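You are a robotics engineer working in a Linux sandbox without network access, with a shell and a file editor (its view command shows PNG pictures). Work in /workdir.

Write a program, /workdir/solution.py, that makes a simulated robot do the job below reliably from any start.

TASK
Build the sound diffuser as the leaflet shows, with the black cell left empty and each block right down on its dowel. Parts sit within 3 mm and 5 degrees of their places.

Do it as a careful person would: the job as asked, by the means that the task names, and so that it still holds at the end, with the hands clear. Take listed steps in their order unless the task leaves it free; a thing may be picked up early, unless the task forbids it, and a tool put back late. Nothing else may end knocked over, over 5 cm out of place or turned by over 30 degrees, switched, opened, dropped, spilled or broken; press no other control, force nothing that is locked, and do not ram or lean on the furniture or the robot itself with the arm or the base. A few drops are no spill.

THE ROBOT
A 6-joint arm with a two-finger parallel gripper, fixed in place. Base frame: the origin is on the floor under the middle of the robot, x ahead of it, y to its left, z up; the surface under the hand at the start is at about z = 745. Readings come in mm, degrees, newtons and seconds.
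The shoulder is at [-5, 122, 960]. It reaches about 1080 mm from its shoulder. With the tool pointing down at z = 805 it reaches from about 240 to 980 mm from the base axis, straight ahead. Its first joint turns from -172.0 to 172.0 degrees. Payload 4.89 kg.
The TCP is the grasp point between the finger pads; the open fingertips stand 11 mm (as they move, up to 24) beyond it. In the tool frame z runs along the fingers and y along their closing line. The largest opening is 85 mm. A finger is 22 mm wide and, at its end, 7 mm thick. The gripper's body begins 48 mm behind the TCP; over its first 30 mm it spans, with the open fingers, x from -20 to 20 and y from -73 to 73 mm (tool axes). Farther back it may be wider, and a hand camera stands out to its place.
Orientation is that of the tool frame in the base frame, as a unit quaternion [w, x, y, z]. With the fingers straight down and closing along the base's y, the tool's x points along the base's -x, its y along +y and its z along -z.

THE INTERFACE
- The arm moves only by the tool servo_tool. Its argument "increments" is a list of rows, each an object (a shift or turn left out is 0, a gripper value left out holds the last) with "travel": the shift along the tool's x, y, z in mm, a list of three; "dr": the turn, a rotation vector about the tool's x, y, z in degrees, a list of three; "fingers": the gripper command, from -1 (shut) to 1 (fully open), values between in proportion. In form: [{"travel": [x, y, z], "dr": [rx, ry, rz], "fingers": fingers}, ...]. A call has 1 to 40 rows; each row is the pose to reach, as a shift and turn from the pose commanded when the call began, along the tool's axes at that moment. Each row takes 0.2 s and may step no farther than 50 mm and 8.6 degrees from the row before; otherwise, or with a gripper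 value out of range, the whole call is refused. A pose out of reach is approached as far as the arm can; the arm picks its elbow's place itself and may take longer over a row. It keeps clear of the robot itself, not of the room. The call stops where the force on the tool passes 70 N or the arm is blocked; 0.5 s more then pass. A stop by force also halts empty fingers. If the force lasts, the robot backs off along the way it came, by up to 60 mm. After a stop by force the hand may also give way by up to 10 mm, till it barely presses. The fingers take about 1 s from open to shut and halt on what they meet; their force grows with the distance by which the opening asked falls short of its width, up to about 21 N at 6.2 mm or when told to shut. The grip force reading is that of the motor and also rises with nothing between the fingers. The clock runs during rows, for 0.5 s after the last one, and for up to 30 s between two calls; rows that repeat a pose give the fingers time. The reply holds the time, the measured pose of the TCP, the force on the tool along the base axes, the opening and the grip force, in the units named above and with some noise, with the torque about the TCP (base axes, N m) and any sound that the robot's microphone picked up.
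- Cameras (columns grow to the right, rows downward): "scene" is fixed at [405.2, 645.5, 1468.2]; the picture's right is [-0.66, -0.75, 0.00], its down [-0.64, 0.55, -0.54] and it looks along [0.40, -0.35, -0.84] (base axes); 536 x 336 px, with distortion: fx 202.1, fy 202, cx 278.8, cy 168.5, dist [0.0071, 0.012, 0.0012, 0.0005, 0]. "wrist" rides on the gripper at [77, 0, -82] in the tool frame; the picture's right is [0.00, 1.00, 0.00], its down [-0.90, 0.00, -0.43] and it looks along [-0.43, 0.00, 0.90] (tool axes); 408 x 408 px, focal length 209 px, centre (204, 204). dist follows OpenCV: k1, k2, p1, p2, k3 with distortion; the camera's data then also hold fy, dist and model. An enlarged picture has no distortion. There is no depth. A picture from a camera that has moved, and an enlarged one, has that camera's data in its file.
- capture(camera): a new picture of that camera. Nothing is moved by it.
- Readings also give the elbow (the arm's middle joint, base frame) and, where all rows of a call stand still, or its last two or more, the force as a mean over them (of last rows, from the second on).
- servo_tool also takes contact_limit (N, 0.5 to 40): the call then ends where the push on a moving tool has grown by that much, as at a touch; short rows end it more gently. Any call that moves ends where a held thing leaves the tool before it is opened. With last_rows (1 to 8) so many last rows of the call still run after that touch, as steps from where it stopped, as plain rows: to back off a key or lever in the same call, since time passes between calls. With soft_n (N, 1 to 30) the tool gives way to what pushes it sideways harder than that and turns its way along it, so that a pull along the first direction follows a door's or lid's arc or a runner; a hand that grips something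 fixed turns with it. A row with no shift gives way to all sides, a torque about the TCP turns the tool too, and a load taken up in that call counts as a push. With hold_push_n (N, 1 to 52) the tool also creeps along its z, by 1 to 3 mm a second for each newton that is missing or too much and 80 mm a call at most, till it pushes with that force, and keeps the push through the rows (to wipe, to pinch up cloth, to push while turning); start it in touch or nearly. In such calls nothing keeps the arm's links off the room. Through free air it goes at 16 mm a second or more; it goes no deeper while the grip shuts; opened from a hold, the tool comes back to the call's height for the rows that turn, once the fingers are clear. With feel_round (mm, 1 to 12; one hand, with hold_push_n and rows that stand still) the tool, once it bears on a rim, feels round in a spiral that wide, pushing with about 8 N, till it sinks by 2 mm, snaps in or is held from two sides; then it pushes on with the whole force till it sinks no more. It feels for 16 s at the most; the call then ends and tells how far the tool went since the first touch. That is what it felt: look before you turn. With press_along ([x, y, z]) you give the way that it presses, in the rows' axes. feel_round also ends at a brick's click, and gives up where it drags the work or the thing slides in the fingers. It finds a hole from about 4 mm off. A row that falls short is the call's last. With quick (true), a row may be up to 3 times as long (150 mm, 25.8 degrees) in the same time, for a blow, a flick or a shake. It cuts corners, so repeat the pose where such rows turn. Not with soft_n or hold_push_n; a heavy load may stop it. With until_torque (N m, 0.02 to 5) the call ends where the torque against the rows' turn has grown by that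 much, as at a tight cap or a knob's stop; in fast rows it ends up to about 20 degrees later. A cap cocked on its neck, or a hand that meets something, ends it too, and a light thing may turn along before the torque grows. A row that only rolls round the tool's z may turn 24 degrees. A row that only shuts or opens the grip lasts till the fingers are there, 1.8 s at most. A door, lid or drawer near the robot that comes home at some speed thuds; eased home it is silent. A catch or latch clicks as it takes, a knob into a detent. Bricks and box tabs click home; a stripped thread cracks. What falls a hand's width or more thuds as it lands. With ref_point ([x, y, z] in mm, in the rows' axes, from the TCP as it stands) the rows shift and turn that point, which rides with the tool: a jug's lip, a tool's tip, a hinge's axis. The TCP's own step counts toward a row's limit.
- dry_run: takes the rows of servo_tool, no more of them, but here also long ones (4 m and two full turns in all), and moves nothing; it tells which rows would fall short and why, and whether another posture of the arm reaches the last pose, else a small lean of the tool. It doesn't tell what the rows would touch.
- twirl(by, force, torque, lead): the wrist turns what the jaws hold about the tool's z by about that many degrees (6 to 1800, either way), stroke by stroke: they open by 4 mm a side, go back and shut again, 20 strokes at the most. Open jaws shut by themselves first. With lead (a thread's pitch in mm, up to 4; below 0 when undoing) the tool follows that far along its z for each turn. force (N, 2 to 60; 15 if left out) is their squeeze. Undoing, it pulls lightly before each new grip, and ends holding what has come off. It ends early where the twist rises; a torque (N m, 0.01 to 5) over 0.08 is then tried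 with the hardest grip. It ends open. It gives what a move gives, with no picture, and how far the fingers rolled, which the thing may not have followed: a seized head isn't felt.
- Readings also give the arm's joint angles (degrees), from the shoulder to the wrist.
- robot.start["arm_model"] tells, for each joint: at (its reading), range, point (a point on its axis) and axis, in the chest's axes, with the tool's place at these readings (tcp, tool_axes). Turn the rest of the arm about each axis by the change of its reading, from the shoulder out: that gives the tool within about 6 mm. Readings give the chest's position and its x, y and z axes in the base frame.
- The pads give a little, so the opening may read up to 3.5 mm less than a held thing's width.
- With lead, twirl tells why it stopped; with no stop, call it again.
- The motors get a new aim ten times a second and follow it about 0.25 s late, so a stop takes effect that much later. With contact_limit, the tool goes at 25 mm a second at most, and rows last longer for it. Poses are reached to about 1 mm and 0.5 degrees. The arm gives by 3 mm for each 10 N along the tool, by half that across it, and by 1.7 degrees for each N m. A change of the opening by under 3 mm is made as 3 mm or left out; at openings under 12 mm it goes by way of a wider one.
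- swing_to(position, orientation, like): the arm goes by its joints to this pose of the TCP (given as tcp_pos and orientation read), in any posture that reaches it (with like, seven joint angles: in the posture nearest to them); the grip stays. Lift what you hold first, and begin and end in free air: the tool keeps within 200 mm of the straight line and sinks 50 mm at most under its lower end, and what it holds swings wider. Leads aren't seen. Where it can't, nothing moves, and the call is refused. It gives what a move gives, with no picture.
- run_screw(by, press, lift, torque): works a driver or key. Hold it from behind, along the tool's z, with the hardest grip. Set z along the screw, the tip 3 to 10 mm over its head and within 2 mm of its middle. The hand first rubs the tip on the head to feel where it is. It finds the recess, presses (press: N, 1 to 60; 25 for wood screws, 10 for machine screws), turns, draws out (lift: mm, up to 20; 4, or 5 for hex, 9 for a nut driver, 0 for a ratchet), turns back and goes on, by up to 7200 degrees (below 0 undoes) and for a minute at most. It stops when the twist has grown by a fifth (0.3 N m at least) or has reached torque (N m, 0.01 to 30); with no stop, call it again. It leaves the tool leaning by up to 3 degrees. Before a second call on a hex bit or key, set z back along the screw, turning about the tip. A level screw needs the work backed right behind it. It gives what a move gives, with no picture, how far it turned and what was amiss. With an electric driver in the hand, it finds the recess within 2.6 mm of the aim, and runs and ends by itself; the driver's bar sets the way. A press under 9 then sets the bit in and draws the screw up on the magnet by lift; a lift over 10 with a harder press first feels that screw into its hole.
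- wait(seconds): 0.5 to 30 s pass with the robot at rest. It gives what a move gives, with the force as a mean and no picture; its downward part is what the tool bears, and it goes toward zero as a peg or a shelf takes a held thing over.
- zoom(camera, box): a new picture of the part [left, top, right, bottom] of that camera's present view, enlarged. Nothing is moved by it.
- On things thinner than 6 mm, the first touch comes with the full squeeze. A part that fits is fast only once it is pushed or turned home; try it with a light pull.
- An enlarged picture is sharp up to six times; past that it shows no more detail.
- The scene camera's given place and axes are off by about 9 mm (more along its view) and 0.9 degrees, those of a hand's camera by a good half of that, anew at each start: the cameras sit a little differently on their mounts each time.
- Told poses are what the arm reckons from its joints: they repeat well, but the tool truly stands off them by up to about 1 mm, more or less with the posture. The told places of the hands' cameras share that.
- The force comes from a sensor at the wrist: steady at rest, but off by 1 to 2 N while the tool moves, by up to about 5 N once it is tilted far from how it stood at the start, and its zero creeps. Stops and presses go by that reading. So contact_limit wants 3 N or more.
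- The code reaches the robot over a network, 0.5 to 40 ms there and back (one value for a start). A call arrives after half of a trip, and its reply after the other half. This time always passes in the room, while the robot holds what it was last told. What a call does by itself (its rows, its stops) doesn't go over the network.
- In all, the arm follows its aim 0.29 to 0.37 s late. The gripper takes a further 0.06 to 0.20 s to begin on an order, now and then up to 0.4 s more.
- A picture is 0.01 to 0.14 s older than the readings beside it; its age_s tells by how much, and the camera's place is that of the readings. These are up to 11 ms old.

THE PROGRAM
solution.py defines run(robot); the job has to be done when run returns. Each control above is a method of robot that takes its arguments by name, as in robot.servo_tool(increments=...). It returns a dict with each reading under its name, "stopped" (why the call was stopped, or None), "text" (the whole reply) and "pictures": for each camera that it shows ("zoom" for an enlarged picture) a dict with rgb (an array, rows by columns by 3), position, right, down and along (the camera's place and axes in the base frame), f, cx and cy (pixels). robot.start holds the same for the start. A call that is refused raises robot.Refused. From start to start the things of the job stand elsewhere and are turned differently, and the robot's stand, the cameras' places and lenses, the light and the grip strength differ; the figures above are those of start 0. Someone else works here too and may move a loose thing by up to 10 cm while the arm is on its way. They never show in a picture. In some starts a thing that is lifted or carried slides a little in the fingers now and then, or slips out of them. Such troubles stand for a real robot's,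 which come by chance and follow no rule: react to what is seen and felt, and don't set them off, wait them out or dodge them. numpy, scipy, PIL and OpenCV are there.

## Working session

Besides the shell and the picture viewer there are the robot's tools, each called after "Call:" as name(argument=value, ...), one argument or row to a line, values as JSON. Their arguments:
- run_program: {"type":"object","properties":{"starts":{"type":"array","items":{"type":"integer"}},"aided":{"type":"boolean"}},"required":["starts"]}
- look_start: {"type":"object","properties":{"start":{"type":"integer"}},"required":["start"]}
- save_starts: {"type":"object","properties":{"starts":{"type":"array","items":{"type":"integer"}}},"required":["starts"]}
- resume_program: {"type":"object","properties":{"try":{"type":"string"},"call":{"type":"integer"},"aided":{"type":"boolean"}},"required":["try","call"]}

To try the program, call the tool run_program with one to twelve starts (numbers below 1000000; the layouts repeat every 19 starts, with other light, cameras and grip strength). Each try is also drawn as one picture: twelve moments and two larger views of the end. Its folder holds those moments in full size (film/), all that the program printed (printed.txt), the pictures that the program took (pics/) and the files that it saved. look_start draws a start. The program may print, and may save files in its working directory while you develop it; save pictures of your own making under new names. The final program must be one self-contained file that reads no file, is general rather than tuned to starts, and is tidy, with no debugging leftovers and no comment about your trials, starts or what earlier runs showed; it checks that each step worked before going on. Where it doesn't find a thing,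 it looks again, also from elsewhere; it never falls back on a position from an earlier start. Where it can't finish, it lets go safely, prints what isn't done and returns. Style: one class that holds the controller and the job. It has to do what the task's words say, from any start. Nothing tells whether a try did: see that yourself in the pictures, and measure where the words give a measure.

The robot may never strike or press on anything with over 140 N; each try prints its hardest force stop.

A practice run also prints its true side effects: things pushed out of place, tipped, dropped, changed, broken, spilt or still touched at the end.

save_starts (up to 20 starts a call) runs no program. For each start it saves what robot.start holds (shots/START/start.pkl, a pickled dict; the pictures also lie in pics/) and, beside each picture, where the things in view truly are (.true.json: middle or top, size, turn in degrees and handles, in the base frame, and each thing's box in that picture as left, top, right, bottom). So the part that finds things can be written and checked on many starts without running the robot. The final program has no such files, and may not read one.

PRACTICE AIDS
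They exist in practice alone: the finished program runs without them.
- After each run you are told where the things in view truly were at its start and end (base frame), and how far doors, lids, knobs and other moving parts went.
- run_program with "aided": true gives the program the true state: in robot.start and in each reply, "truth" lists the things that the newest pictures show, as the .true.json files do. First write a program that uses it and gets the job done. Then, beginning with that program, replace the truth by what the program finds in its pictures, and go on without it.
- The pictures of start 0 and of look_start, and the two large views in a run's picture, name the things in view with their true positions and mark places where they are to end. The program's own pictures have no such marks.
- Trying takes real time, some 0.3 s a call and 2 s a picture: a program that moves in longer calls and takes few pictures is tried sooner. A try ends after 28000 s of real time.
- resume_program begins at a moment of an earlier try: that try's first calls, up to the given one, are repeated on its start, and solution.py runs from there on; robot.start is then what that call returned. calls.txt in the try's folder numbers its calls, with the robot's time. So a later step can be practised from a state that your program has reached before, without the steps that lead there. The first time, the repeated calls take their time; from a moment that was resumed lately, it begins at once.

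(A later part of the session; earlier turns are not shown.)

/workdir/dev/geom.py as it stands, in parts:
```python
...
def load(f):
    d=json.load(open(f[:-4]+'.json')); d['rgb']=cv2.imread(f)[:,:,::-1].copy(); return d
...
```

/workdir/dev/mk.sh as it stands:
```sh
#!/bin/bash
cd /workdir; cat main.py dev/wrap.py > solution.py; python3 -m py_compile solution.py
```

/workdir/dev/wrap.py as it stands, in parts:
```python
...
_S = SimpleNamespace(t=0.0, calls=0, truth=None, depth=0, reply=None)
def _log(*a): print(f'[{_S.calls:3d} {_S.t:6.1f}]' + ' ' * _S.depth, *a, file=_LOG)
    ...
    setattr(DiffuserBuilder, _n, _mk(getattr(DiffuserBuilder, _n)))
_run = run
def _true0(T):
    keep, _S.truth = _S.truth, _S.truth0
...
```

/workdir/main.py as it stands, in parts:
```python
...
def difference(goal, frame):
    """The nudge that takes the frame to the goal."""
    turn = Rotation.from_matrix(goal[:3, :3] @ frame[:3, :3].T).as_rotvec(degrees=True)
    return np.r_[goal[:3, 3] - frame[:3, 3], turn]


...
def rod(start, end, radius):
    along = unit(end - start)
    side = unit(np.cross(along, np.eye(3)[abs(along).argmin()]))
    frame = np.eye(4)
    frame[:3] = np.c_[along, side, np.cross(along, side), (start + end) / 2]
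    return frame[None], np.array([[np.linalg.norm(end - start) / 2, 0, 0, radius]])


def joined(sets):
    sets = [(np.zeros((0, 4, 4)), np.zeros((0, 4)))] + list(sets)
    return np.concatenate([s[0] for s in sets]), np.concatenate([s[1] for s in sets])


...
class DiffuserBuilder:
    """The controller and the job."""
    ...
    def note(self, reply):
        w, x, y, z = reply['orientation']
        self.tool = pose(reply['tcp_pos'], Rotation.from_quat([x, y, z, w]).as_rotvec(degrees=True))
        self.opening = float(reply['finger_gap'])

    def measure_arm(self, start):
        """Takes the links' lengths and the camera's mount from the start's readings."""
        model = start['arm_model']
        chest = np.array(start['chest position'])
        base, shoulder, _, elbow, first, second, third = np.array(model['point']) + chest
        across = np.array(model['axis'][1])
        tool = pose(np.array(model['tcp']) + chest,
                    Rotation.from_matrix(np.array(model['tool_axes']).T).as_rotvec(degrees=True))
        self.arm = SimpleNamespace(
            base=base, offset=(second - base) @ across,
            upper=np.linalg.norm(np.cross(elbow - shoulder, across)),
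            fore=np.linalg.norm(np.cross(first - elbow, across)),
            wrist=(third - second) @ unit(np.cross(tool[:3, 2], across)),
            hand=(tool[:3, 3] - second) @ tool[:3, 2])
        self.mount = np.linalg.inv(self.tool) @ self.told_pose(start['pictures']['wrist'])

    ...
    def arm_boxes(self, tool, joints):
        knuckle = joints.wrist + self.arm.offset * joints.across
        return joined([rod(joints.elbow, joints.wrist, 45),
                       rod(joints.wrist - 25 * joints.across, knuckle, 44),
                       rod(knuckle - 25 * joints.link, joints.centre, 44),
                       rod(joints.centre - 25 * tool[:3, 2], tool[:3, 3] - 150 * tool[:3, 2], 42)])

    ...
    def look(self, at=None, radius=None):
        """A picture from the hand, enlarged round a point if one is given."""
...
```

```bash
cd /workdir; ls runs/009_start2/pics | sed -n 1,4p; ls runs/009_start2/pics/*.png | tail -14 | head -4; ls runs/009_start16/pics/*.png | tail -2; tail -4 runs/009_start16/log.txt | cut -c1-200; grep -n "^20[1-4] " runs/009_start2/calls.txt; cat dev/mont.py
```

```text
000_scene.json
000_scene.png
000_wrist.json
000_wrist.png
runs/009_start2/pics/229_wrist.png
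runs/009_start2/pics/238_wrist.png
runs/009_start2/pics/240_wrist.png
runs/009_start2/pics/242_wrist.png
runs/009_start16/pics/229_wrist.png
runs/009_start16/pics/233_wrist.png
[196  399.1]   check_seat ((2,3)) -> False true long d=[0.22 0.04 0.74] dyaw=0.3 tilt=0 cpu 0.0
[196  399.1]      last fit (575.0,471.5,799.2 yaw 44.2 tilt 0.0) share 0.92
[196  399.1]  insert ((2,3)) -> False  cpu 0.2
[196  399.1] fill ((2,3)) -> False  cpu 0.9
201:201 411.1 s capture
202:202 414.5 s servo_tool
203:203 414.5 s capture
204:204 419.5 s servo_tool
import sys,cv2,numpy as np
def mont(ims,cols,size,out='/workdir/pics/m.png'):
    r=[]
    for i in ims:
        if isinstance(i,str): i=cv2.imread(i)
        s=min(size/i.shape[0],size/i.shape[1]); i=cv2.resize(i,None,fx=s,fy=s,interpolation=cv2.INTER_AREA if s<1 else cv2.INTER_CUBIC); r.append(i)
    H=max(i.shape[0] for i in r); W=max(i.shape[1] for i in r)
    r=[cv2.copyMakeBorder(i,0,H-i.shape[0],0,W-i.shape[1],0) for i in r]
    while len(r)%cols: r.append(r[0]*0)
    cv2.imwrite(out,np.vstack([np.hstack(r[k*cols:k*cols+cols]) for k in range(len(r)//cols)]))
if __name__=='__main__': mont(sys.argv[3:],int(sys.argv[1]),int(sys.argv[2]))
```

```bash
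cd /workdir; ls runs/009_start2/pics/*.png | tail -19 | head -7 | tr '\n' ' '; F=$(ls runs/009_start2/pics/*.png | tail -19 | head -6 | tail -4); python3 dev/mont.py 3 408 $F runs/009_start16/pics/233_wrist.png runs/009_start0/pics/$(ls runs/009_start0/pics | grep wrist.png | sed -n 7p)
```

```text
runs/009_start2/pics/215_zoom.png runs/009_start2/pics/216_wrist.png runs/009_start2/pics/220_wrist.png runs/009_start2/pics/223_wrist.png runs/009_start2/pics/228_zoom.png runs/009_start2/pics/229_wrist.png runs/009_start2/pics/238_wrist.png 
```

View /workdir/pics/m.png

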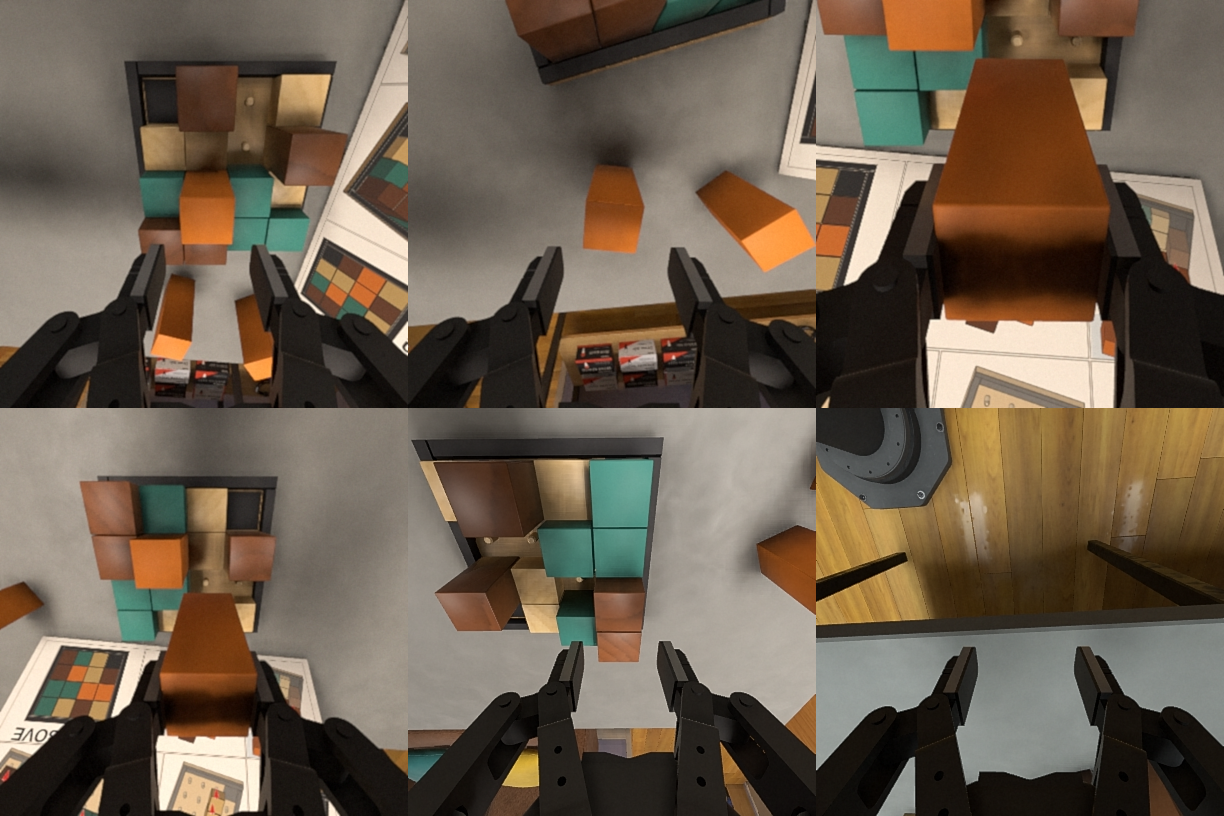

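```bash
cd /workdir; sed -n '/^\[125/,/^\[133/p' runs/009_start5/log.txt | sed -e 's/plan_grasp (.*) -> grasp/plan/' | cut -c1-200; grep -A3 "^12[6-9] " runs/009_start5/calls.txt | head; grep "survey" runs/009_start14/log.txt runs/009_start5/log.txt | cut -c1-200; df -h /workdir | tail -1; du -sh runs
```

```text
[125  245.3]  pick (grasp[k1 at (1004.6,85.5,770.7 yaw 5.3 tilt 0.0) tool (1001.2,84.6,788.9 yaw -174.7 tilt 170.0) open 60.0 cost -27],fits_cell) -> False  cpu 0.3
[125  245.3]  plan[k1 at (1004.6,85.5,770.7 yaw 5.3 tilt 0.0) tool (1002.5,85.3,788.9 yaw -174.7 tilt 170.0) open 60.0 cost -27]  cpu 0.1
[127  246.9]   look () -> view mount drift [ 0.46 -0.5  -0.12 -0.1  -0.05 -0.04] cpu 0.0
[127  246.9]   see_blocks (view) -> None n=10 (was 10) fresh 1 cpu 0.1
[127  246.9]   plan[k1 at (1004.3,85.4,770.7 yaw 5.3 tilt 0.0) tool (1002.1,85.2,788.9 yaw -174.7 tilt 170.0) open 60.0 cost -27]  cpu 0.1
[128  250.9]   stop: stopped in row 12: the arm was blocked (upper arm on something outside); the commanded pose is now the measure [995.6, 85.7, 820.1] F [-0.1, -0.3, -0.8] gap 59.6 
[129  252.2]  pick (grasp[k1 at (1004.3,85.4,770.7 yaw 5.3 tilt 0.0) tool (1002.5,85.3,788.9 yaw -174.7 tilt 170.0) open 60.0 cost -27],fits_cell) -> False  cpu 0.3
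[129  252.2]  plan[k1 at (1004.3,85.4,770.7 yaw 5.3 tilt 0.0) tool (1002.1,85.2,788.9 yaw -174.7 tilt 170.0) open 60.0 cost -27]  cpu 0.1
[131  253.8]   look () -> view mount drift [ 0.39 -0.77 -0.29 -0.12 -0.01 -0.01] cpu 0.0
[131  253.8]   see_blocks (view) -> None n=10 (was 10) fresh 1 cpu 0.1
[131  253.8]   plan[k1 at (1004.4,85.3,770.7 yaw 5.3 tilt 0.0) tool (1002.3,85.1,788.9 yaw -174.7 tilt 170.0) open 60.0 cost -27]  cpu 0.1
[132  257.9]   stop: stopped in row 13: the arm was blocked (upper arm on something outside); the commanded pose is now the measure [994.4, 86.2, 818.5] F [0.4, -0.1, -0.4] gap 59.6 
[133  259.2]  pick (grasp[k1 at (1004.4,85.3,770.7 yaw 5.3 tilt 0.0) tool (1002.1,85.2,788.9 yaw -174.7 tilt 170.0) open 60.0 cost -27],fits_cell) -> False  cpu 0.3
126 246.9 s servo_tool
127 247.0 s capture
128 250.9 s servo_tool
129 252.2 s servo_tool
130 253.8 s servo_tool
131 253.8 s capture
132 257.9 s servo_tool
runs/009_start14/log.txt:[ 43   86.9] survey (3) -> False leaflet (893.1,272.2,745.8 yaw -91.3 tilt 0.0) spots 81
runs/009_start5/log.txt:[ 35   62.0] survey (3) -> True leaflet (561.4,-71.7,744.7 yaw 86.2 tilt 0.0) spots 85
/dev/vda        252G  1.6G   80G   2% /
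219M	runs
```

```bash
cd /workdir; python3 - <<'E'
import json,re,glob,numpy as np
for s,d in [(0,'009_start0'),(2,'009_start2'),(3,'009_start3'),(5,'009_start5'),(14,'009_start14'),(16,'009_start16'),(1,'008_start1')]:
    L=[l for l in open(f'runs/{d}/log.txt') if 'survey (3)' in l][0]
    x,y,z,yaw=map(float,re.search(r'leaflet \((\S+),(\S+),(\S+) yaw (\S+)',L).groups())
    T=[t for f in glob.glob(f'shots/{s}/pics/*.true.json') for t in json.load(open(f))['things'] if 'leaflet' in t['name']]
    t=min(T,key=lambda t:np.hypot(t['centre'][0]-x,t['centre'][1]-y))
    c,sn=np.cos(np.radians(yaw)),np.sin(np.radians(yaw)); dx,dy=t['centre'][0]-x,t['centre'][1]-y
    print(s,t['centre'],t['size'],t['yaw'],t.get('foot_top_z'),'local',round(c*dx+sn*dy,1),round(-sn*dx+c*dy,1),'dyaw',round((t['yaw']-yaw+90)%180-90,1))
E
sed -n '/survey (3)/,/plan_grasp/p' runs/009_start14/log.txt | cut -c1-130
```

```text
[ 43   86.9] survey (3) -> False leaflet (893.1,272.2,745.8 yaw -91.3 tilt 0.0) spots 81
      k0 (566.1,503.2,760.8 yaw 14.4 tilt 0.0) blur 2.1 true short d=[-0.13 -0.23 -0.81] dyaw=0.6 tilt=0
      k2 (602.9,565.3,782.8 yaw 83.2 tilt 0.0) blur 2.0 true long d=[ 0.15 -1.31 -0.81] dyaw=-0.2 tilt=0
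      k1 (715.0,464.7,771.8 yaw -0.7 tilt 0.0) blur 2.5 true medium d=[-1.02 -0.71 -0.81] dyaw=-0.3 tilt=0
      k1 (726.7,592.9,771.8 yaw 54.8 tilt 0.0) blur 2.5 true medium d=[-0.69 -0.92 -0.81] dyaw=0.2 tilt=0
      k2 (619.4,666.4,782.8 yaw 61.3 tilt 0.0) blur 2.2 true long d=[-1.42 -1.43 -0.81] dyaw=2.7 tilt=0
      k2 (792.1,481.6,782.8 yaw 1.2 tilt 0.0) blur 2.6 true long d=[-1.11 -0.63 -0.81] dyaw=-0.2 tilt=0
      k3 (845.2,645.1,793.8 yaw 31.1 tilt 0.0) blur 2.9 true longest d=[-2.23 -1.11 -0.81] dyaw=-11.1 tilt=0
      k0 (821.5,244.8,760.8 yaw 7.9 tilt 0.0) blur 1.8 true short d=[-1.46 -0.81 -0.81] dyaw=1.1 tilt=0
      k0 (611.4,158.5,760.8 yaw -16.7 tilt 0.0) blur 2.1 true short d=[-0.39 -1.48 -0.81] dyaw=0.7 tilt=0
      k1 (506.5,47.6,771.8 yaw 44.0 tilt 0.0) blur 2.3 true medium d=[-1.47 -0.56 -0.81] dyaw=-0.0 tilt=0
      k0 (847.2,157.7,760.8 yaw 8.5 tilt 0.0) blur 1.9 true short d=[-0.16 -0.74 -0.81] dyaw=0.5 tilt=0
      k1 (923.3,522.7,771.8 yaw 76.2 tilt 0.0) blur 2.7 true medium d=[-1.26 -0.66 -0.81] dyaw=-0.2 tilt=0
      k2 (670.8,-26.0,782.8 yaw 6.0 tilt 0.0) blur 2.2 true long d=[-0.83  0.01 -0.81] dyaw=-0.0 tilt=0
      k0 (294.9,870.3,760.8 yaw -0.9 tilt 0.0) blur 8.4 true long d=[ 323.14 -205.27   21.19] dyaw=-25.1 tilt=0
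      k0 (1127.1,508.0,760.8 yaw -5.6 tilt 0.0) blur 6.1 true medium d=[-205.09   14.04   10.19] dyaw=-8.4 tilt=0
      k2 (656.5,-119.8,782.8 yaw -0.8 tilt 0.0) blur 2.1 true long d=[13.53 93.77 -0.81] dyaw=6.8 tilt=0 cpu 5.3
[ 43   86.9]  plan_grasp (({kind=0,pose=(566.1,503.2,760.8 yaw 14.4 tilt 0.0),blur=2.13},{kind=0,pose=(821.5,244.8,760.8 yaw 7.9 tTraceback (most recent call last):
  File "<stdin>", line 6, in <module>
ValueError: min() iterable argument is empty
```

```bash
cd /workdir; ls runs/009_start14/film runs/009_start5/film; python3 dev/mont.py 2 640 runs/009_start14/film/$(ls runs/009_start14/film | head -1) runs/009_start5/film/$(ls runs/009_start5/film | sed -n 11p)  runs/009_start16/film/$(ls runs/009_start16/film | sed -n 1p) runs/009_start14/film/$(ls runs/009_start14/film | sed -n 12p)
```

```text
runs/009_start14/film:
00_0s.png
01_19s.png
02_40s.png
03_66s.png
04_87s.png
05_111s.png
06_134s.png
07_164s.png
08_198s.png
09_238s.png
10_282s.png
11_321s.png

runs/009_start5/film:
00_0s.png
01_18s.png
02_37s.png
03_58s.png
04_81s.png
05_104s.png
06_126s.png
07_149s.png
08_177s.png
09_215s.png
10_254s.png
11_293s.png
```

View /workdir/pics/m.png

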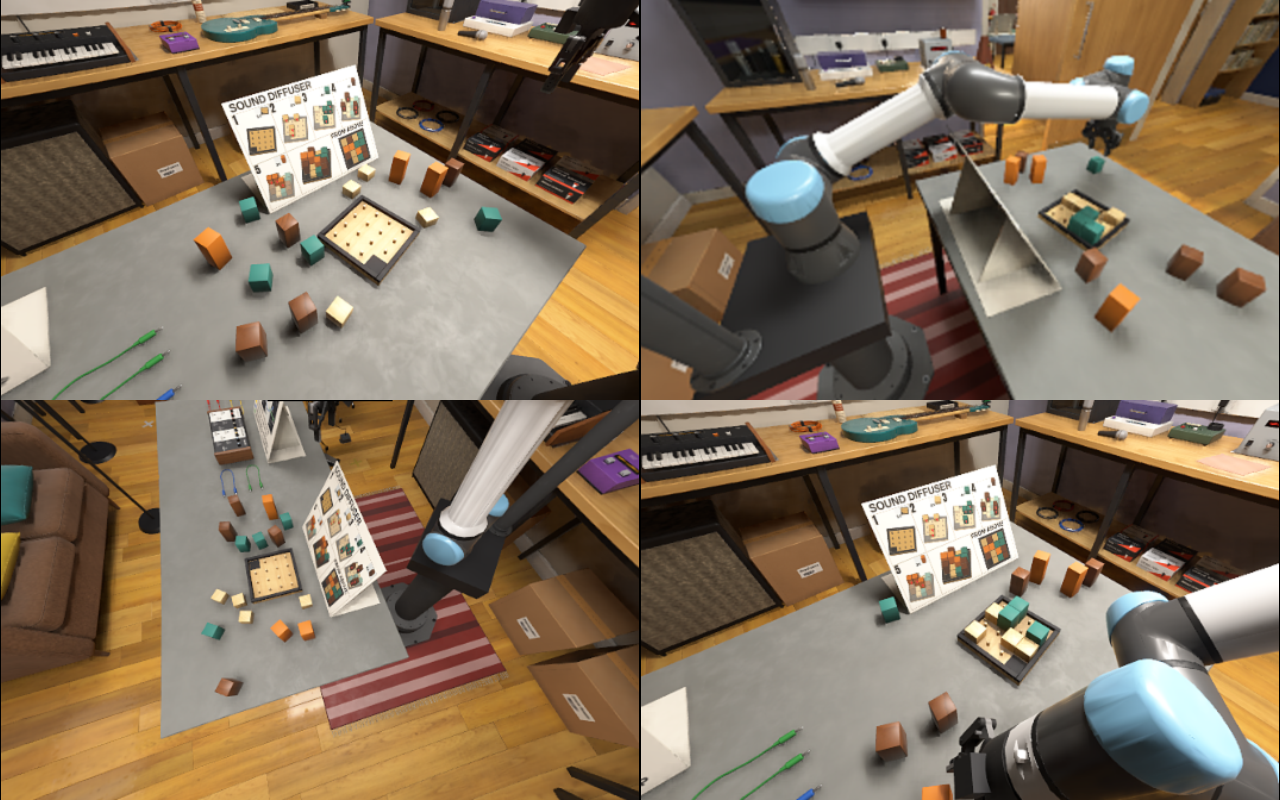

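```bash
cd /workdir; python3 - <<'E'
s=open('main.py').read()
s=s.replace("""        return joined([rod(joints.elbow, joints.wrist, 45),
""","""        aside = self.arm.aside * joints.across
        return joined([rod(self.arm.base + aside, joints.elbow + aside, 56),
                       rod(joints.elbow, joints.elbow + aside, 60), rod(joints.elbow, joints.wrist, 48),
""")
s=s.replace("base=base, offset=(second - base) @ across,","base=base, aside=(shoulder - base) @ across, offset=(second - base) @ across,")
open('main.py','w').write(s)
w=open('dev/wrap.py').read()
w=w.replace("_run = run\n","""import copy as _copy, os as _os
_os.makedirs('st', exist_ok=True)
_dev = DiffuserBuilder.develop
def _dev2(self, picture, *a, **k):
    import sys
    st = {k: v for k, v in vars(self).items() if k not in ('robot', 'loose')}
    st['loose'] = [SimpleNamespace(**{k: (None if k == 'view' else v) for k, v in vars(b).items()}) for b in self.loose]
    pic = dict(picture); pic['rgb'] = cv2.imencode('.png', np.asarray(picture['rgb']))[1]
    f = sys._getframe(1); who = []
    while f: who.append(f.f_code.co_name); f = f.f_back
    who = [n for n in who if n not in ('g', 'look', 'run', 'build', '<genexpr>')][0]
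    _pickle.dump(dict(state=st, picture=pic, truth=_S.truth, who=who), open(f'st_{_S.calls:03d}_{who}.pkl', 'wb'))
    return _dev(self, picture, *a, **k)
DiffuserBuilder.develop = _dev2
_cal = DiffuserBuilder.calibrate
def _cal2(self):
    r = _cal(self)
    for _ in range(4):
        self.look(); self.note(self.robot.wait(seconds=0.5)); _log('NOISE tool-aim', difference(self.tool, self.aim))
    return r
DiffuserBuilder.calibrate = _cal2
_run = run
""")
w=w.replace("_os.makedirs('st', exist_ok=True)\n","")
open('dev/wrap.py','w').write(w)
import pickle,numpy as np
st=pickle.load(open('shots/5/start.pkl','rb')); print(np.array(st['arm_model']['point']).round(0).tolist(), st['arm_model']['axis'][1])
E
dev/mk.sh
```

```text
[[60.0, 0.0, 0.0], [29.0, 134.0, 0.0], [29.0, 134.0, 0.0], [16.0, -3.0, 423.0], [380.0, 81.0, 302.0], [351.0, 205.0, 302.0], [448.0, 228.0, 202.0]] [-0.2254, 0.9743, 0.0]
```

Call:
run_program(
  starts=[4,6,7,8,9,10,11,12,13,15,17,18],
  aided=true,
)

```text
start 4: the program ran to its end; ended at 487 s after 240 calls; force stops 0; side effects: none; picture: runs/010_start4/film.png
truly, at the start (base frame, mm): diffuser board middle [659.0, 224.0, 759.0], turned -84.0 degrees; short diffuser block middle [583.0, 371.0, 760.0], turned -104.0 degrees; short diffuser block middle [509.0, 121.0, 760.0], turned -121.0 degrees; medium diffuser block middle [655.0, 382.0, 771.0], turned -88.0 degrees; short diffuser block middle [589.0, 70.0, 760.0], turned -90.0 degrees; long diffuser block middle [727.0, 384.0, 782.0], turned -87.0 degrees; short diffuser block middle [753.0, 50.0, 760.0], turned -89.0 degrees; long diffuser block middle [491.0, 378.0, 782.0], turned -100.0 degrees; medium diffuser block middle [469.0, 40.0, 771.0],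 turned 148.0 degrees; medium diffuser block middle [662.0, 449.0, 771.0], turned -105.0 degrees; longest diffuser block middle [602.0, -1.0, 793.0], turned 19.0 degrees; medium diffuser block middle [755.0, 470.0, 771.0], turned -86.0 degrees; longest diffuser block middle [829.0, 10.0, 793.0], turned -61.0 degrees; long diffuser block middle [552.0, 503.0, 782.0], turned -122.0 degrees; long diffuser block middle [676.0, -99.0, 782.0], turned -142.0 degrees; longest diffuser block middle [701.0, 529.0, 793.0], turned -7.0 degrees
truly, at the end (base frame, mm): diffuser board middle [659.0, 224.0, 759.0], turned -84.0 degrees; short diffuser block middle [722.0, 210.0, 775.0], turned -83.0 degrees; short diffuser block middle [713.0, 292.0, 775.0], turned -84.0 degrees; medium diffuser block middle [687.0, 166.0, 786.0], turned -174.0 degrees; short diffuser block middle [596.0, 238.0, 775.0], turned -173.0 degrees; long diffuser block middle [605.0, 156.0, 797.0], turned -174.0 degrees; short diffuser block middle [637.0, 242.0, 775.0], turned -83.0 degrees; long diffuser block middle [632.0, 283.0, 797.0], turned -83.0 degrees; medium diffuser block middle [600.0, 197.0, 786.0], turned 97.0 degrees; medium diffuser block middle [682.0, 206.0, 786.0], turned 6.0 degrees; longest diffuser block middle [641.0, 201.0, 808.0], turned 97.0 degrees; medium diffuser block middle [728.0, 170.0, 786.0], turned 7.0 degrees; longest diffuser block middle [673.0, 287.0, 808.0], turned 7.0 degrees; long diffuser block middle [718.0, 252.0, 797.0], turned -83.0 degrees; long diffuser block middle [646.0, 161.0, 797.0], turned -84.0 degrees; longest diffuser block middle [677.0, 247.0, 808.0], turned -84.0 degrees
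The diffuser is built.

start 6: the program ran to its end; ended at 191 s after 104 calls; force stops 0; side effects: none; picture: runs/010_start6/film.png
truly, at the start (base frame, mm): diffuser board middle [554.0, -456.0, 759.0], turned -66.0 degrees; short diffuser block middle [477.0, -267.0, 760.0], turned -173.0 degrees; short diffuser block middle [386.0, -535.0, 760.0], turned -146.0 degrees; medium diffuser block middle [661.0, -337.0, 771.0], turned -132.0 degrees; short diffuser block middle [431.0, -582.0, 760.0], turned -119.0 degrees; long diffuser block middle [716.0, -383.0, 782.0], turned -142.0 degrees; short diffuser block middle [505.0, -648.0, 760.0], turned -142.0 degrees; long diffuser block middle [576.0, -220.0, 782.0], turned -100.0 degrees; medium diffuser block middle [310.0, -436.0, 771.0], turned -83.0 degrees; medium diffuser block middle [686.0, -243.0, 771.0], turned -162.0 degrees; longest diffuser block middle [379.0, -653.0, 793.0], turned -156.0 degrees; medium diffuser block middle [750.0, -296.0, 771.0], turned -115.0 degrees; longest diffuser block middle [453.0, -688.0, 793.0], turned 112.0 degrees; long diffuser block middle [627.0, -141.0, 782.0], turned -107.0 degrees; long diffuser block middle [244.0, -660.0, 782.0], turned 167.0 degrees; longest diffuser block middle [843.0, -236.0, 793.0], turned -109.0 degrees
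truly, at the end (base frame, mm): diffuser board middle [554.0, -456.0, 759.0], turned -66.0 degrees; short diffuser block middle [489.0, -463.0, 775.0], turned -155.0 degrees; short diffuser block middle [618.0, -450.0, 775.0], turned -155.0 degrees; medium diffuser block middle [661.0, -337.0, 771.0], turned -132.0 degrees; short diffuser block middle [526.0, -447.0, 775.0], turned -65.0 degrees; long diffuser block middle [716.0, -383.0, 782.0], turned -142.0 degrees; short diffuser block middle [505.0, -648.0, 760.0], turned -142.0 degrees; long diffuser block middle [576.0, -220.0, 782.0], turned -100.0 degrees; medium diffuser block middle [310.0, -436.0, 771.0], turned -83.0 degrees; medium diffuser block middle [686.0, -243.0, 771.0], turned -162.0 degrees; longest diffuser block middle [379.0, -653.0, 793.0], turned -156.0 degrees; medium diffuser block middle [750.0, -296.0, 771.0], turned -115.0 degrees; longest diffuser block middle [453.0, -688.0, 793.0], turned 112.0 degrees; long diffuser block middle [627.0, -141.0, 782.0], turned -107.0 degrees; long diffuser block middle [244.0, -660.0, 782.0], turned 167.0 degrees; longest diffuser block middle [843.0, -236.0, 793.0], turned -109.0 degrees
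Not done: the short block of cell (3, 3) is not set.

start 7: the program ran to its end; ended at 290 s after 152 calls; force stops 0; side effects: none; picture: runs/010_start7/film.png
truly, at the start (base frame, mm): diffuser board middle [758.0, 303.0, 759.0], turned -91.0 degrees; short diffuser block middle [595.0, 418.0, 760.0], turned -29.0 degrees; short diffuser block middle [574.0, 209.0, 760.0], turned -119.0 degrees; medium diffuser block middle [729.0, 452.0, 771.0], turned -47.0 degrees; short diffuser block middle [704.0, 151.0, 760.0], turned -69.0 degrees; long diffuser block middle [804.0, 439.0, 782.0], turned -105.0 degrees; short diffuser block middle [810.0, 166.0, 760.0], turned 97.0 degrees; long diffuser block middle [644.0, 497.0, 782.0], turned -93.0 degrees; medium diffuser block middle [486.0, 125.0, 771.0], turned 47.0 degrees; medium diffuser block middle [723.0, 548.0, 771.0], turned -86.0 degrees; longest diffuser block middle [699.0, 50.0, 793.0], turned -97.0 degrees; medium diffuser block middle [791.0, 528.0, 771.0], turned 91.0 degrees; longest diffuser block middle [781.0, 98.0, 793.0], turned -95.0 degrees; long diffuser block middle [645.0, 588.0, 782.0], turned -142.0 degrees; long diffuser block middle [519.0, 25.0, 782.0], turned -179.0 degrees; longest diffuser block middle [783.0, 609.0, 793.0], turned -101.0 degrees
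truly, at the end (base frame, mm): diffuser board middle [758.0, 304.0, 759.0], turned -90.0 degrees; short diffuser block middle [820.0, 364.0, 775.0], turned 0.0 degrees; short diffuser block middle [819.0, 283.0, 775.0], turned -91.0 degrees; medium diffuser block middle [749.0, 433.0, 765.0], turned 99.0 degrees; short diffuser block middle [737.0, 325.0, 775.0], turned 0.0 degrees; long diffuser block middle [807.0, 440.0, 782.0], turned -102.0 degrees; short diffuser block middle [697.0, 325.0, 775.0], turned 180.0 degrees; long diffuser block middle [644.0, 497.0, 782.0], turned -93.0 degrees; medium diffuser block middle [697.0, 284.0, 786.0], turned 89.0 degrees; medium diffuser block middle [778.0, 283.0, 786.0], turned -90.0 degrees; longest diffuser block middle [699.0, 50.0, 793.0], turned -97.0 degrees; medium diffuser block middle [779.0, 242.0, 786.0], turned 90.0 degrees; longest diffuser block middle [781.0, 98.0, 793.0], turned -95.0 degrees; long diffuser block middle [645.0, 588.0, 782.0], turned -142.0 degrees; long diffuser block middle [519.0, 25.0, 782.0], turned -179.0 degrees; longest diffuser block middle [783.0, 609.0, 793.0], turned -101.0 degrees
Not done: the medium block of cell (3, 0) is not set.

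start 8: the program ran to its end; ended at 525 s after 249 calls; force stops 0; side effects: none; picture: runs/010_start8/film.png
truly, at the start (base frame, mm): diffuser board middle [594.0, 254.0, 759.0], turned -4.0 degrees; short diffuser block middle [539.0, 432.0, 760.0], turned 101.0 degrees; short diffuser block middle [649.0, 83.0, 760.0], turned -110.0 degrees; medium diffuser block middle [819.0, 373.0, 771.0], turned -122.0 degrees; short diffuser block middle [840.0, 199.0, 760.0], turned -85.0 degrees; long diffuser block middle [739.0, 347.0, 782.0], turned -89.0 degrees; short diffuser block middle [768.0, 168.0, 760.0], turned 86.0 degrees; long diffuser block middle [619.0, 497.0, 782.0], turned -66.0 degrees; medium diffuser block middle [565.0, 65.0, 771.0], turned -107.0 degrees; medium diffuser block middle [709.0, 522.0, 771.0], turned -93.0 degrees; longest diffuser block middle [721.0, 16.0, 793.0], turned -102.0 degrees; medium diffuser block middle [789.0, 513.0, 771.0], turned -111.0 degrees; longest diffuser block middle [854.0, -4.0, 793.0], turned -86.0 degrees; long diffuser block middle [652.0, 614.0, 782.0], turned -114.0 degrees; long diffuser block middle [653.0, -53.0, 782.0], turned 118.0 degrees; longest diffuser block middle [815.0, 592.0, 793.0], turned 178.0 degrees
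truly, at the end (base frame, mm): diffuser board middle [594.0, 254.0, 759.0], turned -4.0 degrees; short diffuser block middle [619.0, 314.0, 775.0], turned 176.0 degrees; short diffuser block middle [573.0, 235.0, 775.0], turned -94.0 degrees; medium diffuser block middle [616.0, 273.0, 786.0], turned 176.0 degrees; short diffuser block middle [537.0, 319.0, 775.0], turned -94.0 degrees; long diffuser block middle [652.0, 188.0, 797.0], turned -4.0 degrees; short diffuser block middle [570.0, 194.0, 775.0], turned 86.0 degrees; long diffuser block middle [532.0, 238.0, 797.0], turned -94.0 degrees; medium diffuser block middle [657.0, 270.0, 786.0], turned 176.0 degrees; medium diffuser block middle [610.0, 192.0, 786.0], turned -4.0 degrees; longest diffuser block middle [614.0, 232.0, 808.0], turned -94.0 degrees; medium diffuser block middle [660.0, 311.0, 786.0], turned -93.0 degrees; longest diffuser block middle [854.0, -4.0, 793.0], turned -86.0 degrees; long diffuser block middle [654.0, 230.0, 797.0], turned 176.0 degrees; long diffuser block middle [578.0, 317.0, 797.0], turned 86.0 degrees; longest diffuser block middle [761.0, 525.0, 793.0], turned 160.0 degrees
Not done: the longest block of cell (2, 2) is not set.

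start 9: the program ran to its end; ended at 459 s after 240 calls; force stops 0; side effects: none; picture: runs/010_start9/film.png
truly, at the start (base frame, mm): diffuser board middle [614.0, 322.0, 759.0], turned -94.0 degrees; short diffuser block middle [567.0, 475.0, 760.0], turned 62.0 degrees; short diffuser block middle [596.0, 178.0, 760.0], turned -71.0 degrees; medium diffuser block middle [668.0, 466.0, 771.0], turned -99.0 degrees; short diffuser block middle [665.0, 120.0, 760.0], turned -56.0 degrees; long diffuser block middle [731.0, 488.0, 782.0], turned -102.0 degrees; short diffuser block middle [750.0, 132.0, 760.0], turned -88.0 degrees; long diffuser block middle [586.0, 549.0, 782.0], turned -82.0 degrees; medium diffuser block middle [542.0, 37.0, 771.0], turned -73.0 degrees; medium diffuser block middle [672.0, 552.0, 771.0], turned -100.0 degrees; longest diffuser block middle [528.0, 175.0, 793.0], turned -9.0 degrees; medium diffuser block middle [738.0, 586.0, 771.0], turned -84.0 degrees; longest diffuser block middle [850.0, 160.0, 793.0], turned -75.0 degrees; long diffuser block middle [568.0, 640.0, 782.0], turned 67.0 degrees; long diffuser block middle [464.0, 31.0, 782.0], turned -132.0 degrees; longest diffuser block middle [694.0, 660.0, 793.0], turned -30.0 degrees
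truly, at the end (base frame, mm): diffuser board middle [612.0, 322.0, 759.0], turned -95.0 degrees; short diffuser block middle [678.0, 378.0, 775.0], turned 86.0 degrees; short diffuser block middle [552.0, 347.0, 775.0], turned -95.0 degrees; medium diffuser block middle [627.0, 259.0, 786.0], turned -94.0 degrees; short diffuser block middle [593.0, 343.0, 775.0], turned -98.0 degrees; long diffuser block middle [546.0, 265.0, 797.0], turned -94.0 degrees; short diffuser block middle [672.0, 297.0, 775.0], turned -94.0 degrees; long diffuser block middle [591.0, 434.0, 783.0], turned -95.0 degrees; medium diffuser block middle [668.0, 256.0, 786.0], turned -4.0 degrees; medium diffuser block middle [631.0, 300.0, 786.0], turned 176.0 degrees; longest diffuser block middle [528.0, 175.0, 793.0], turned -9.0 degrees; medium diffuser block middle [550.0, 306.0, 786.0], turned -94.0 degrees; longest diffuser block middle [850.0, 160.0, 793.0], turned -75.0 degrees; long diffuser block middle [675.0, 337.0, 797.0], turned 86.0 degrees; long diffuser block middle [587.0, 262.0, 797.0], turned -4.0 degrees; longest diffuser block middle [694.0, 660.0, 793.0], turned -30.0 degrees
Not done: the long block of cell (3, 2) is not set.

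start 10: the program ran to its end; ended at 137 s after 82 calls; force stops 0; side effects: none; picture: runs/010_start10/film.png
truly, at the start (base frame, mm): diffuser board middle [676.0, 290.0, 759.0], turned -90.0 degrees; short diffuser block middle [486.0, 323.0, 760.0], turned 107.0 degrees; short diffuser block middle [559.0, 154.0, 760.0], turned -82.0 degrees; medium diffuser block middle [632.0, 431.0, 771.0], turned -98.0 degrees; short diffuser block middle [644.0, 72.0, 760.0], turned -16.0 degrees; long diffuser block middle [767.0, 427.0, 782.0], turned -86.0 degrees; short diffuser block middle [734.0, 52.0, 760.0], turned 152.0 degrees; long diffuser block middle [565.0, 552.0, 782.0], turned 3.0 degrees; medium diffuser block middle [477.0, 126.0, 771.0], turned 70.0 degrees; medium diffuser block middle [645.0, 525.0, 771.0], turned -66.0 degrees; longest diffuser block middle [632.0, 1.0, 793.0], turned -94.0 degrees; medium diffuser block middle [790.0, 501.0, 771.0], turned -102.0 degrees; longest diffuser block middle [718.0, 145.0, 793.0], turned -93.0 degrees; long diffuser block middle [581.0, 644.0, 782.0], turned 15.0 degrees; long diffuser block middle [468.0, -57.0, 782.0], turned 138.0 degrees; longest diffuser block middle [725.0, 582.0, 793.0], turned -19.0 degrees
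truly, at the end (base frame, mm): diffuser board middle [676.0, 290.0, 759.0], turned -90.0 degrees; short diffuser block middle [656.0, 311.0, 775.0], turned 90.0 degrees; short diffuser block middle [614.0, 310.0, 775.0], turned -89.0 degrees; medium diffuser block middle [632.0, 431.0, 771.0], turned -98.0 degrees; short diffuser block middle [642.0, 75.0, 761.0], turned -15.0 degrees; long diffuser block middle [767.0, 427.0, 782.0], turned -86.0 degrees; short diffuser block middle [738.0, 270.0, 775.0], turned -180.0 degrees; long diffuser block middle [565.0, 552.0, 782.0], turned 3.0 degrees; medium diffuser block middle [477.0, 126.0, 771.0], turned 70.0 degrees; medium diffuser block middle [645.0, 525.0, 771.0], turned -66.0 degrees; longest diffuser block middle [632.0, 1.0, 793.0], turned -94.0 degrees; medium diffuser block middle [790.0, 501.0, 771.0], turned -102.0 degrees; longest diffuser block middle [718.0, 145.0, 793.0], turned -93.0 degrees; long diffuser block middle [581.0, 644.0, 782.0], turned 15.0 degrees; long diffuser block middle [468.0, -57.0, 782.0], turned 138.0 degrees; longest diffuser block middle [725.0, 582.0, 793.0], turned -19.0 degrees
Not done: the short block of cell (3, 3) is not set.

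start 11: the program ran to its end; ended at 540 s after 290 calls; force stops 0; side effects: none; picture: runs/010_start11/film.png
truly, at the start (base frame, mm): diffuser board middle [644.0, 306.0, 759.0], turned -5.0 degrees; short diffuser block middle [594.0, 503.0, 760.0], turned -66.0 degrees; short diffuser block middle [545.0, 164.0, 760.0], turned -87.0 degrees; medium diffuser block middle [679.0, 469.0, 771.0], turned -69.0 degrees; short diffuser block middle [657.0, 160.0, 760.0], turned -82.0 degrees; long diffuser block middle [765.0, 461.0, 782.0], turned -89.0 degrees; short diffuser block middle [733.0, 164.0, 760.0], turned -95.0 degrees; long diffuser block middle [520.0, 466.0, 782.0], turned 163.0 degrees; medium diffuser block middle [658.0, 16.0, 771.0], turned 126.0 degrees; medium diffuser block middle [670.0, 553.0, 771.0], turned -110.0 degrees; longest diffuser block middle [683.0, 89.0, 793.0], turned -91.0 degrees; medium diffuser block middle [795.0, 551.0, 771.0], turned -108.0 degrees; longest diffuser block middle [756.0, 89.0, 793.0], turned -99.0 degrees; long diffuser block middle [519.0, 709.0, 782.0], turned 68.0 degrees; long diffuser block middle [456.0, 140.0, 782.0], turned 75.0 degrees; longest diffuser block middle [659.0, 686.0, 793.0], turned 23.0 degrees
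truly, at the end (base frame, mm): diffuser board middle [643.0, 305.0, 759.0], turned -5.0 degrees; short diffuser block middle [588.0, 372.0, 775.0], turned -96.0 degrees; short diffuser block middle [617.0, 245.0, 775.0], turned -6.0 degrees; medium diffuser block middle [658.0, 242.0, 786.0], turned -96.0 degrees; short diffuser block middle [669.0, 364.0, 775.0], turned -95.0 degrees; long diffuser block middle [699.0, 238.0, 797.0], turned -5.0 degrees; short diffuser block middle [622.0, 286.0, 775.0], turned -96.0 degrees; long diffuser block middle [580.0, 290.0, 797.0], turned 175.0 degrees; medium diffuser block middle [666.0, 323.0, 786.0], turned 175.0 degrees; medium diffuser block middle [706.0, 320.0, 786.0], turned 174.0 degrees; longest diffuser block middle [625.0, 327.0, 808.0], turned -5.0 degrees; medium diffuser block middle [710.0, 360.0, 786.0], turned 174.0 degrees; longest diffuser block middle [662.0, 283.0, 808.0], turned -95.0 degrees; long diffuser block middle [629.0, 368.0, 797.0], turned 85.0 degrees; long diffuser block middle [703.0, 279.0, 797.0], turned -5.0 degrees; longest diffuser block middle [584.0, 331.0, 808.0], turned 84.0 degrees
The diffuser is built.

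start 12: the program ran to its end; ended at 551 s after 275 calls; force stops 0; side effects: none; picture: runs/010_start12/film.png
truly, at the start (base frame, mm): diffuser board middle [575.0, -529.0, 759.0], turned -135.0 degrees; short diffuser block middle [515.0, -342.0, 760.0], turned 59.0 degrees; short diffuser block middle [399.0, -402.0, 760.0], turned -117.0 degrees; medium diffuser block middle [690.0, -428.0, 771.0], turned -102.0 degrees; short diffuser block middle [496.0, -655.0, 760.0], turned -157.0 degrees; long diffuser block middle [741.0, -490.0, 782.0], turned -127.0 degrees; short diffuser block middle [546.0, -722.0, 760.0], turned 109.0 degrees; long diffuser block middle [580.0, -299.0, 782.0], turned -173.0 degrees; medium diffuser block middle [325.0, -616.0, 771.0], turned -51.0 degrees; medium diffuser block middle [690.0, -309.0, 771.0], turned -122.0 degrees; longest diffuser block middle [366.0, -666.0, 793.0], turned 63.0 degrees; medium diffuser block middle [784.0, -419.0, 771.0], turned -148.0 degrees; longest diffuser block middle [479.0, -774.0, 793.0], turned -165.0 degrees; long diffuser block middle [759.0, -276.0, 782.0], turned -161.0 degrees; long diffuser block middle [291.0, -488.0, 782.0], turned -95.0 degrees; longest diffuser block middle [851.0, -272.0, 793.0], turned 141.0 degrees
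truly, at the end (base frame, mm): diffuser board middle [575.0, -529.0, 759.0], turned -135.0 degrees; short diffuser block middle [546.0, -471.0, 775.0], turned 135.0 degrees; short diffuser block middle [604.0, -586.0, 775.0], turned -135.0 degrees; medium diffuser block middle [517.0, -499.0, 786.0], turned -135.0 degrees; short diffuser block middle [574.0, -499.0, 775.0], turned -135.0 degrees; long diffuser block middle [488.0, -529.0, 797.0], turned -135.0 degrees; short diffuser block middle [662.0, -528.0, 775.0], turned 135.0 degrees; long diffuser block middle [603.0, -471.0, 797.0], turned -135.0 degrees; medium diffuser block middle [575.0, -558.0, 786.0], turned -135.0 degrees; medium diffuser block middle [546.0, -586.0, 786.0], turned 135.0 degrees; longest diffuser block middle [632.0, -500.0, 808.0], turned 135.0 degrees; medium diffuser block middle [574.0, -616.0, 786.0], turned -135.0 degrees; longest diffuser block middle [603.0, -529.0, 808.0], turned -135.0 degrees; long diffuser block middle [632.0, -558.0, 797.0], turned -135.0 degrees; long diffuser block middle [517.0, -557.0, 797.0], turned -45.0 degrees; longest diffuser block middle [546.0, -529.0, 808.0], turned 135.0 degrees
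The diffuser is built.

start 13: the program ran to its end; ended at 464 s after 226 calls; force stops 0; side effects: none; picture: runs/010_start13/film.png
truly, at the start (base frame, mm): diffuser board middle [670.0, 283.0, 759.0], turned -85.0 degrees; short diffuser block middle [501.0, 272.0, 760.0], turned -56.0 degrees; short diffuser block middle [502.0, 163.0, 760.0], turned -104.0 degrees; medium diffuser block middle [650.0, 423.0, 771.0], turned -92.0 degrees; short diffuser block middle [624.0, 132.0, 760.0], turned -93.0 degrees; long diffuser block middle [730.0, 432.0, 782.0], turned -105.0 degrees; short diffuser block middle [720.0, 104.0, 760.0], turned -95.0 degrees; long diffuser block middle [490.0, 474.0, 782.0], turned -77.0 degrees; medium diffuser block middle [629.0, -51.0, 771.0], turned -156.0 degrees; medium diffuser block middle [635.0, 512.0, 771.0], turned 102.0 degrees; longest diffuser block middle [639.0, 50.0, 793.0], turned 127.0 degrees; medium diffuser block middle [725.0, 511.0, 771.0], turned 175.0 degrees; longest diffuser block middle [735.0, -1.0, 793.0], turned -85.0 degrees; long diffuser block middle [452.0, 585.0, 782.0], turned -10.0 degrees; long diffuser block middle [444.0, 23.0, 782.0], turned 12.0 degrees; longest diffuser block middle [700.0, 575.0, 793.0], turned 172.0 degrees
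truly, at the end (base frame, mm): diffuser board middle [670.0, 283.0, 759.0], turned -85.0 degrees; short diffuser block middle [734.0, 269.0, 775.0], turned -85.0 degrees; short diffuser block middle [648.0, 302.0, 775.0], turned -85.0 degrees; medium diffuser block middle [737.0, 228.0, 786.0], turned -175.0 degrees; short diffuser block middle [726.0, 350.0, 775.0], turned -84.0 degrees; long diffuser block middle [730.0, 309.0, 797.0], turned -85.0 degrees; short diffuser block middle [607.0, 298.0, 775.0], turned -174.0 degrees; long diffuser block middle [655.0, 220.0, 797.0], turned -174.0 degrees; medium diffuser block middle [696.0, 223.0, 786.0], turned -85.0 degrees; medium diffuser block middle [611.0, 257.0, 786.0], turned 96.0 degrees; longest diffuser block middle [688.0, 306.0, 808.0], turned -174.0 degrees; medium diffuser block middle [693.0, 264.0, 786.0], turned 95.0 degrees; longest diffuser block middle [651.0, 261.0, 808.0], turned -175.0 degrees; long diffuser block middle [644.0, 342.0, 797.0], turned 6.0 degrees; long diffuser block middle [615.0, 216.0, 797.0], turned 95.0 degrees; longest diffuser block middle [685.0, 346.0, 808.0], turned 95.0 degrees
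The diffuser is built.

start 15: the program ran to its end; ended at 190 s after 105 calls; force stops 0; side effects: none; picture: runs/010_start15/film.png
truly, at the start (base frame, mm): diffuser board middle [260.0, 629.0, 759.0], turned 176.0 degrees; short diffuser block middle [410.0, 732.0, 760.0], turned 42.0 degrees; short diffuser block middle [215.0, 862.0, 760.0], turned 179.0 degrees; medium diffuser block middle [417.0, 657.0, 771.0], turned -178.0 degrees; short diffuser block middle [119.0, 737.0, 760.0], turned -93.0 degrees; long diffuser block middle [405.0, 573.0, 782.0], turned -26.0 degrees; short diffuser block middle [103.0, 596.0, 760.0], turned 151.0 degrees; long diffuser block middle [447.0, 839.0, 782.0], turned 158.0 degrees; medium diffuser block middle [138.0, 857.0, 771.0], turned -170.0 degrees; medium diffuser block middle [495.0, 757.0, 771.0], turned -147.0 degrees; longest diffuser block middle [17.0, 690.0, 793.0], turned -163.0 degrees; medium diffuser block middle [497.0, 566.0, 771.0], turned -139.0 degrees; longest diffuser block middle [28.0, 617.0, 793.0], turned -64.0 degrees; long diffuser block middle [610.0, 778.0, 782.0], turned 156.0 degrees; long diffuser block middle [1.0, 851.0, 782.0], turned 8.0 degrees; longest diffuser block middle [584.0, 684.0, 793.0], turned 61.0 degrees
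truly, at the end (base frame, mm): diffuser board middle [260.0, 629.0, 759.0], turned 176.0 degrees; short diffuser block middle [410.0, 732.0, 760.0], turned 42.0 degrees; short diffuser block middle [215.0, 862.0, 760.0], turned 179.0 degrees; medium diffuser block middle [417.0, 657.0, 771.0], turned -178.0 degrees; short diffuser block middle [119.0, 737.0, 760.0], turned -93.0 degrees; long diffuser block middle [405.0, 573.0, 782.0], turned -26.0 degrees; short diffuser block middle [-110.0, 771.0, 769.0], turned 106.0 degrees; long diffuser block middle [447.0, 839.0, 782.0], turned 158.0 degrees; medium diffuser block middle [138.0, 857.0, 771.0], turned -170.0 degrees; medium diffuser block middle [495.0, 757.0, 771.0], turned -147.0 degrees; longest diffuser block middle [17.0, 690.0, 793.0], turned -163.0 degrees; medium diffuser block middle [497.0, 566.0, 771.0], turned -139.0 degrees; longest diffuser block middle [28.0, 617.0, 793.0], turned -64.0 degrees; long diffuser block middle [610.0, 778.0, 782.0], turned 156.0 degrees; long diffuser block middle [1.0, 851.0, 782.0], turned 8.0 degrees; longest diffuser block middle [584.0, 684.0, 793.0], turned 61.0 degrees
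Not done: the short block of cell (0, 0) is not set.

start 17: the program ran to its end; ended at 193 s after 113 calls; force stops 0; side effects: none; picture: runs/010_start17/film.png
truly, at the start (base frame, mm): diffuser board middle [716.0, 275.0, 759.0], turned -102.0 degrees; short diffuser block middle [523.0, 364.0, 760.0], turned 97.0 degrees; short diffuser block middle [532.0, 148.0, 760.0], turned 103.0 degrees; medium diffuser block middle [711.0, 437.0, 771.0], turned -91.0 degrees; short diffuser block middle [672.0, 120.0, 760.0], turned -70.0 degrees; long diffuser block middle [785.0, 434.0, 782.0], turned -84.0 degrees; short diffuser block middle [740.0, 91.0, 760.0], turned -115.0 degrees; long diffuser block middle [578.0, 452.0, 782.0], turned -90.0 degrees; medium diffuser block middle [561.0, -23.0, 771.0], turned 64.0 degrees; medium diffuser block middle [654.0, 526.0, 771.0], turned -120.0 degrees; longest diffuser block middle [712.0, 13.0, 793.0], turned -67.0 degrees; medium diffuser block middle [785.0, 502.0, 771.0], turned -90.0 degrees; longest diffuser block middle [809.0, 47.0, 793.0], turned -93.0 degrees; long diffuser block middle [506.0, 526.0, 782.0], turned -89.0 degrees; long diffuser block middle [693.0, -104.0, 782.0], turned 95.0 degrees; longest diffuser block middle [762.0, 607.0, 793.0], turned 19.0 degrees
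truly, at the end (base frame, mm): diffuser board middle [717.0, 275.0, 759.0], turned -102.0 degrees; short diffuser block middle [523.0, 364.0, 760.0], turned 97.0 degrees; short diffuser block middle [701.0, 299.0, 775.0], turned 78.0 degrees; medium diffuser block middle [711.0, 437.0, 771.0], turned -91.0 degrees; short diffuser block middle [772.0, 242.0, 775.0], turned -12.0 degrees; long diffuser block middle [785.0, 434.0, 782.0], turned -84.0 degrees; short diffuser block middle [740.0, 91.0, 760.0], turned -115.0 degrees; long diffuser block middle [578.0, 452.0, 782.0], turned -90.0 degrees; medium diffuser block middle [561.0, -23.0, 771.0], turned 64.0 degrees; medium diffuser block middle [654.0, 526.0, 771.0], turned -120.0 degrees; longest diffuser block middle [713.0, 12.0, 793.0], turned -67.0 degrees; medium diffuser block middle [785.0, 502.0, 771.0], turned -90.0 degrees; longest diffuser block middle [809.0, 47.0, 793.0], turned -93.0 degrees; long diffuser block middle [506.0, 526.0, 782.0], turned -89.0 degrees; long diffuser block middle [693.0, -104.0, 782.0], turned 95.0 degrees; longest diffuser block middle [762.0, 607.0, 793.0], turned 19.0 degrees
Not done: the short block of cell (2, 3) is not set.

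start 18: the program ran to its end; ended at 443 s after 226 calls; force stops 0; side effects: none; picture: runs/010_start18/film.png
truly, at the start (base frame, mm): diffuser board middle [655.0, 251.0, 759.0], turned -180.0 degrees; short diffuser block middle [416.0, 372.0, 760.0], turned 178.0 degrees; short diffuser block middle [511.0, 168.0, 760.0], turned -112.0 degrees; medium diffuser block middle [664.0, 415.0, 771.0], turned -113.0 degrees; short diffuser block middle [665.0, 115.0, 760.0], turned -90.0 degrees; long diffuser block middle [733.0, 402.0, 782.0], turned -72.0 degrees; short diffuser block middle [772.0, 91.0, 760.0], turned -71.0 degrees; long diffuser block middle [552.0, 456.0, 782.0], turned -85.0 degrees; medium diffuser block middle [457.0, 49.0, 771.0], turned 8.0 degrees; medium diffuser block middle [621.0, 507.0, 771.0], turned -59.0 degrees; longest diffuser block middle [596.0, 52.0, 793.0], turned -63.0 degrees; medium diffuser block middle [764.0, 547.0, 771.0], turned 135.0 degrees; longest diffuser block middle [683.0, 47.0, 793.0], turned -107.0 degrees; long diffuser block middle [601.0, 636.0, 782.0], turned 13.0 degrees; long diffuser block middle [692.0, -20.0, 782.0], turned 74.0 degrees; longest diffuser block middle [668.0, 622.0, 793.0], turned 0.0 degrees
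truly, at the end (base frame, mm): diffuser board middle [655.0, 252.0, 759.0], turned -180.0 degrees; short diffuser block middle [634.0, 190.0, 775.0], turned 90.0 degrees; short diffuser block middle [676.0, 313.0, 775.0], turned 180.0 degrees; medium diffuser block middle [594.0, 231.0, 786.0], turned 180.0 degrees; short diffuser block middle [675.0, 273.0, 775.0], turned -90.0 degrees; long diffuser block middle [717.0, 273.0, 797.0], turned -90.0 degrees; short diffuser block middle [717.0, 190.0, 775.0], turned -90.0 degrees; long diffuser block middle [593.0, 313.0, 797.0], turned -90.0 degrees; medium diffuser block middle [594.0, 190.0, 786.0], turned 0.0 degrees; medium diffuser block middle [634.0, 313.0, 786.0], turned -90.0 degrees; longest diffuser block middle [717.0, 232.0, 808.0], turned 0.0 degrees; medium diffuser block middle [634.0, 231.0, 786.0], turned 180.0 degrees; longest diffuser block middle [675.0, 231.0, 808.0], turned -180.0 degrees; long diffuser block middle [594.0, 272.0, 797.0], turned 90.0 degrees; long diffuser block middle [676.0, 190.0, 797.0], turned 90.0 degrees; longest diffuser block middle [634.0, 272.0, 808.0], turned -90.0 degrees
The diffuser is built.
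```

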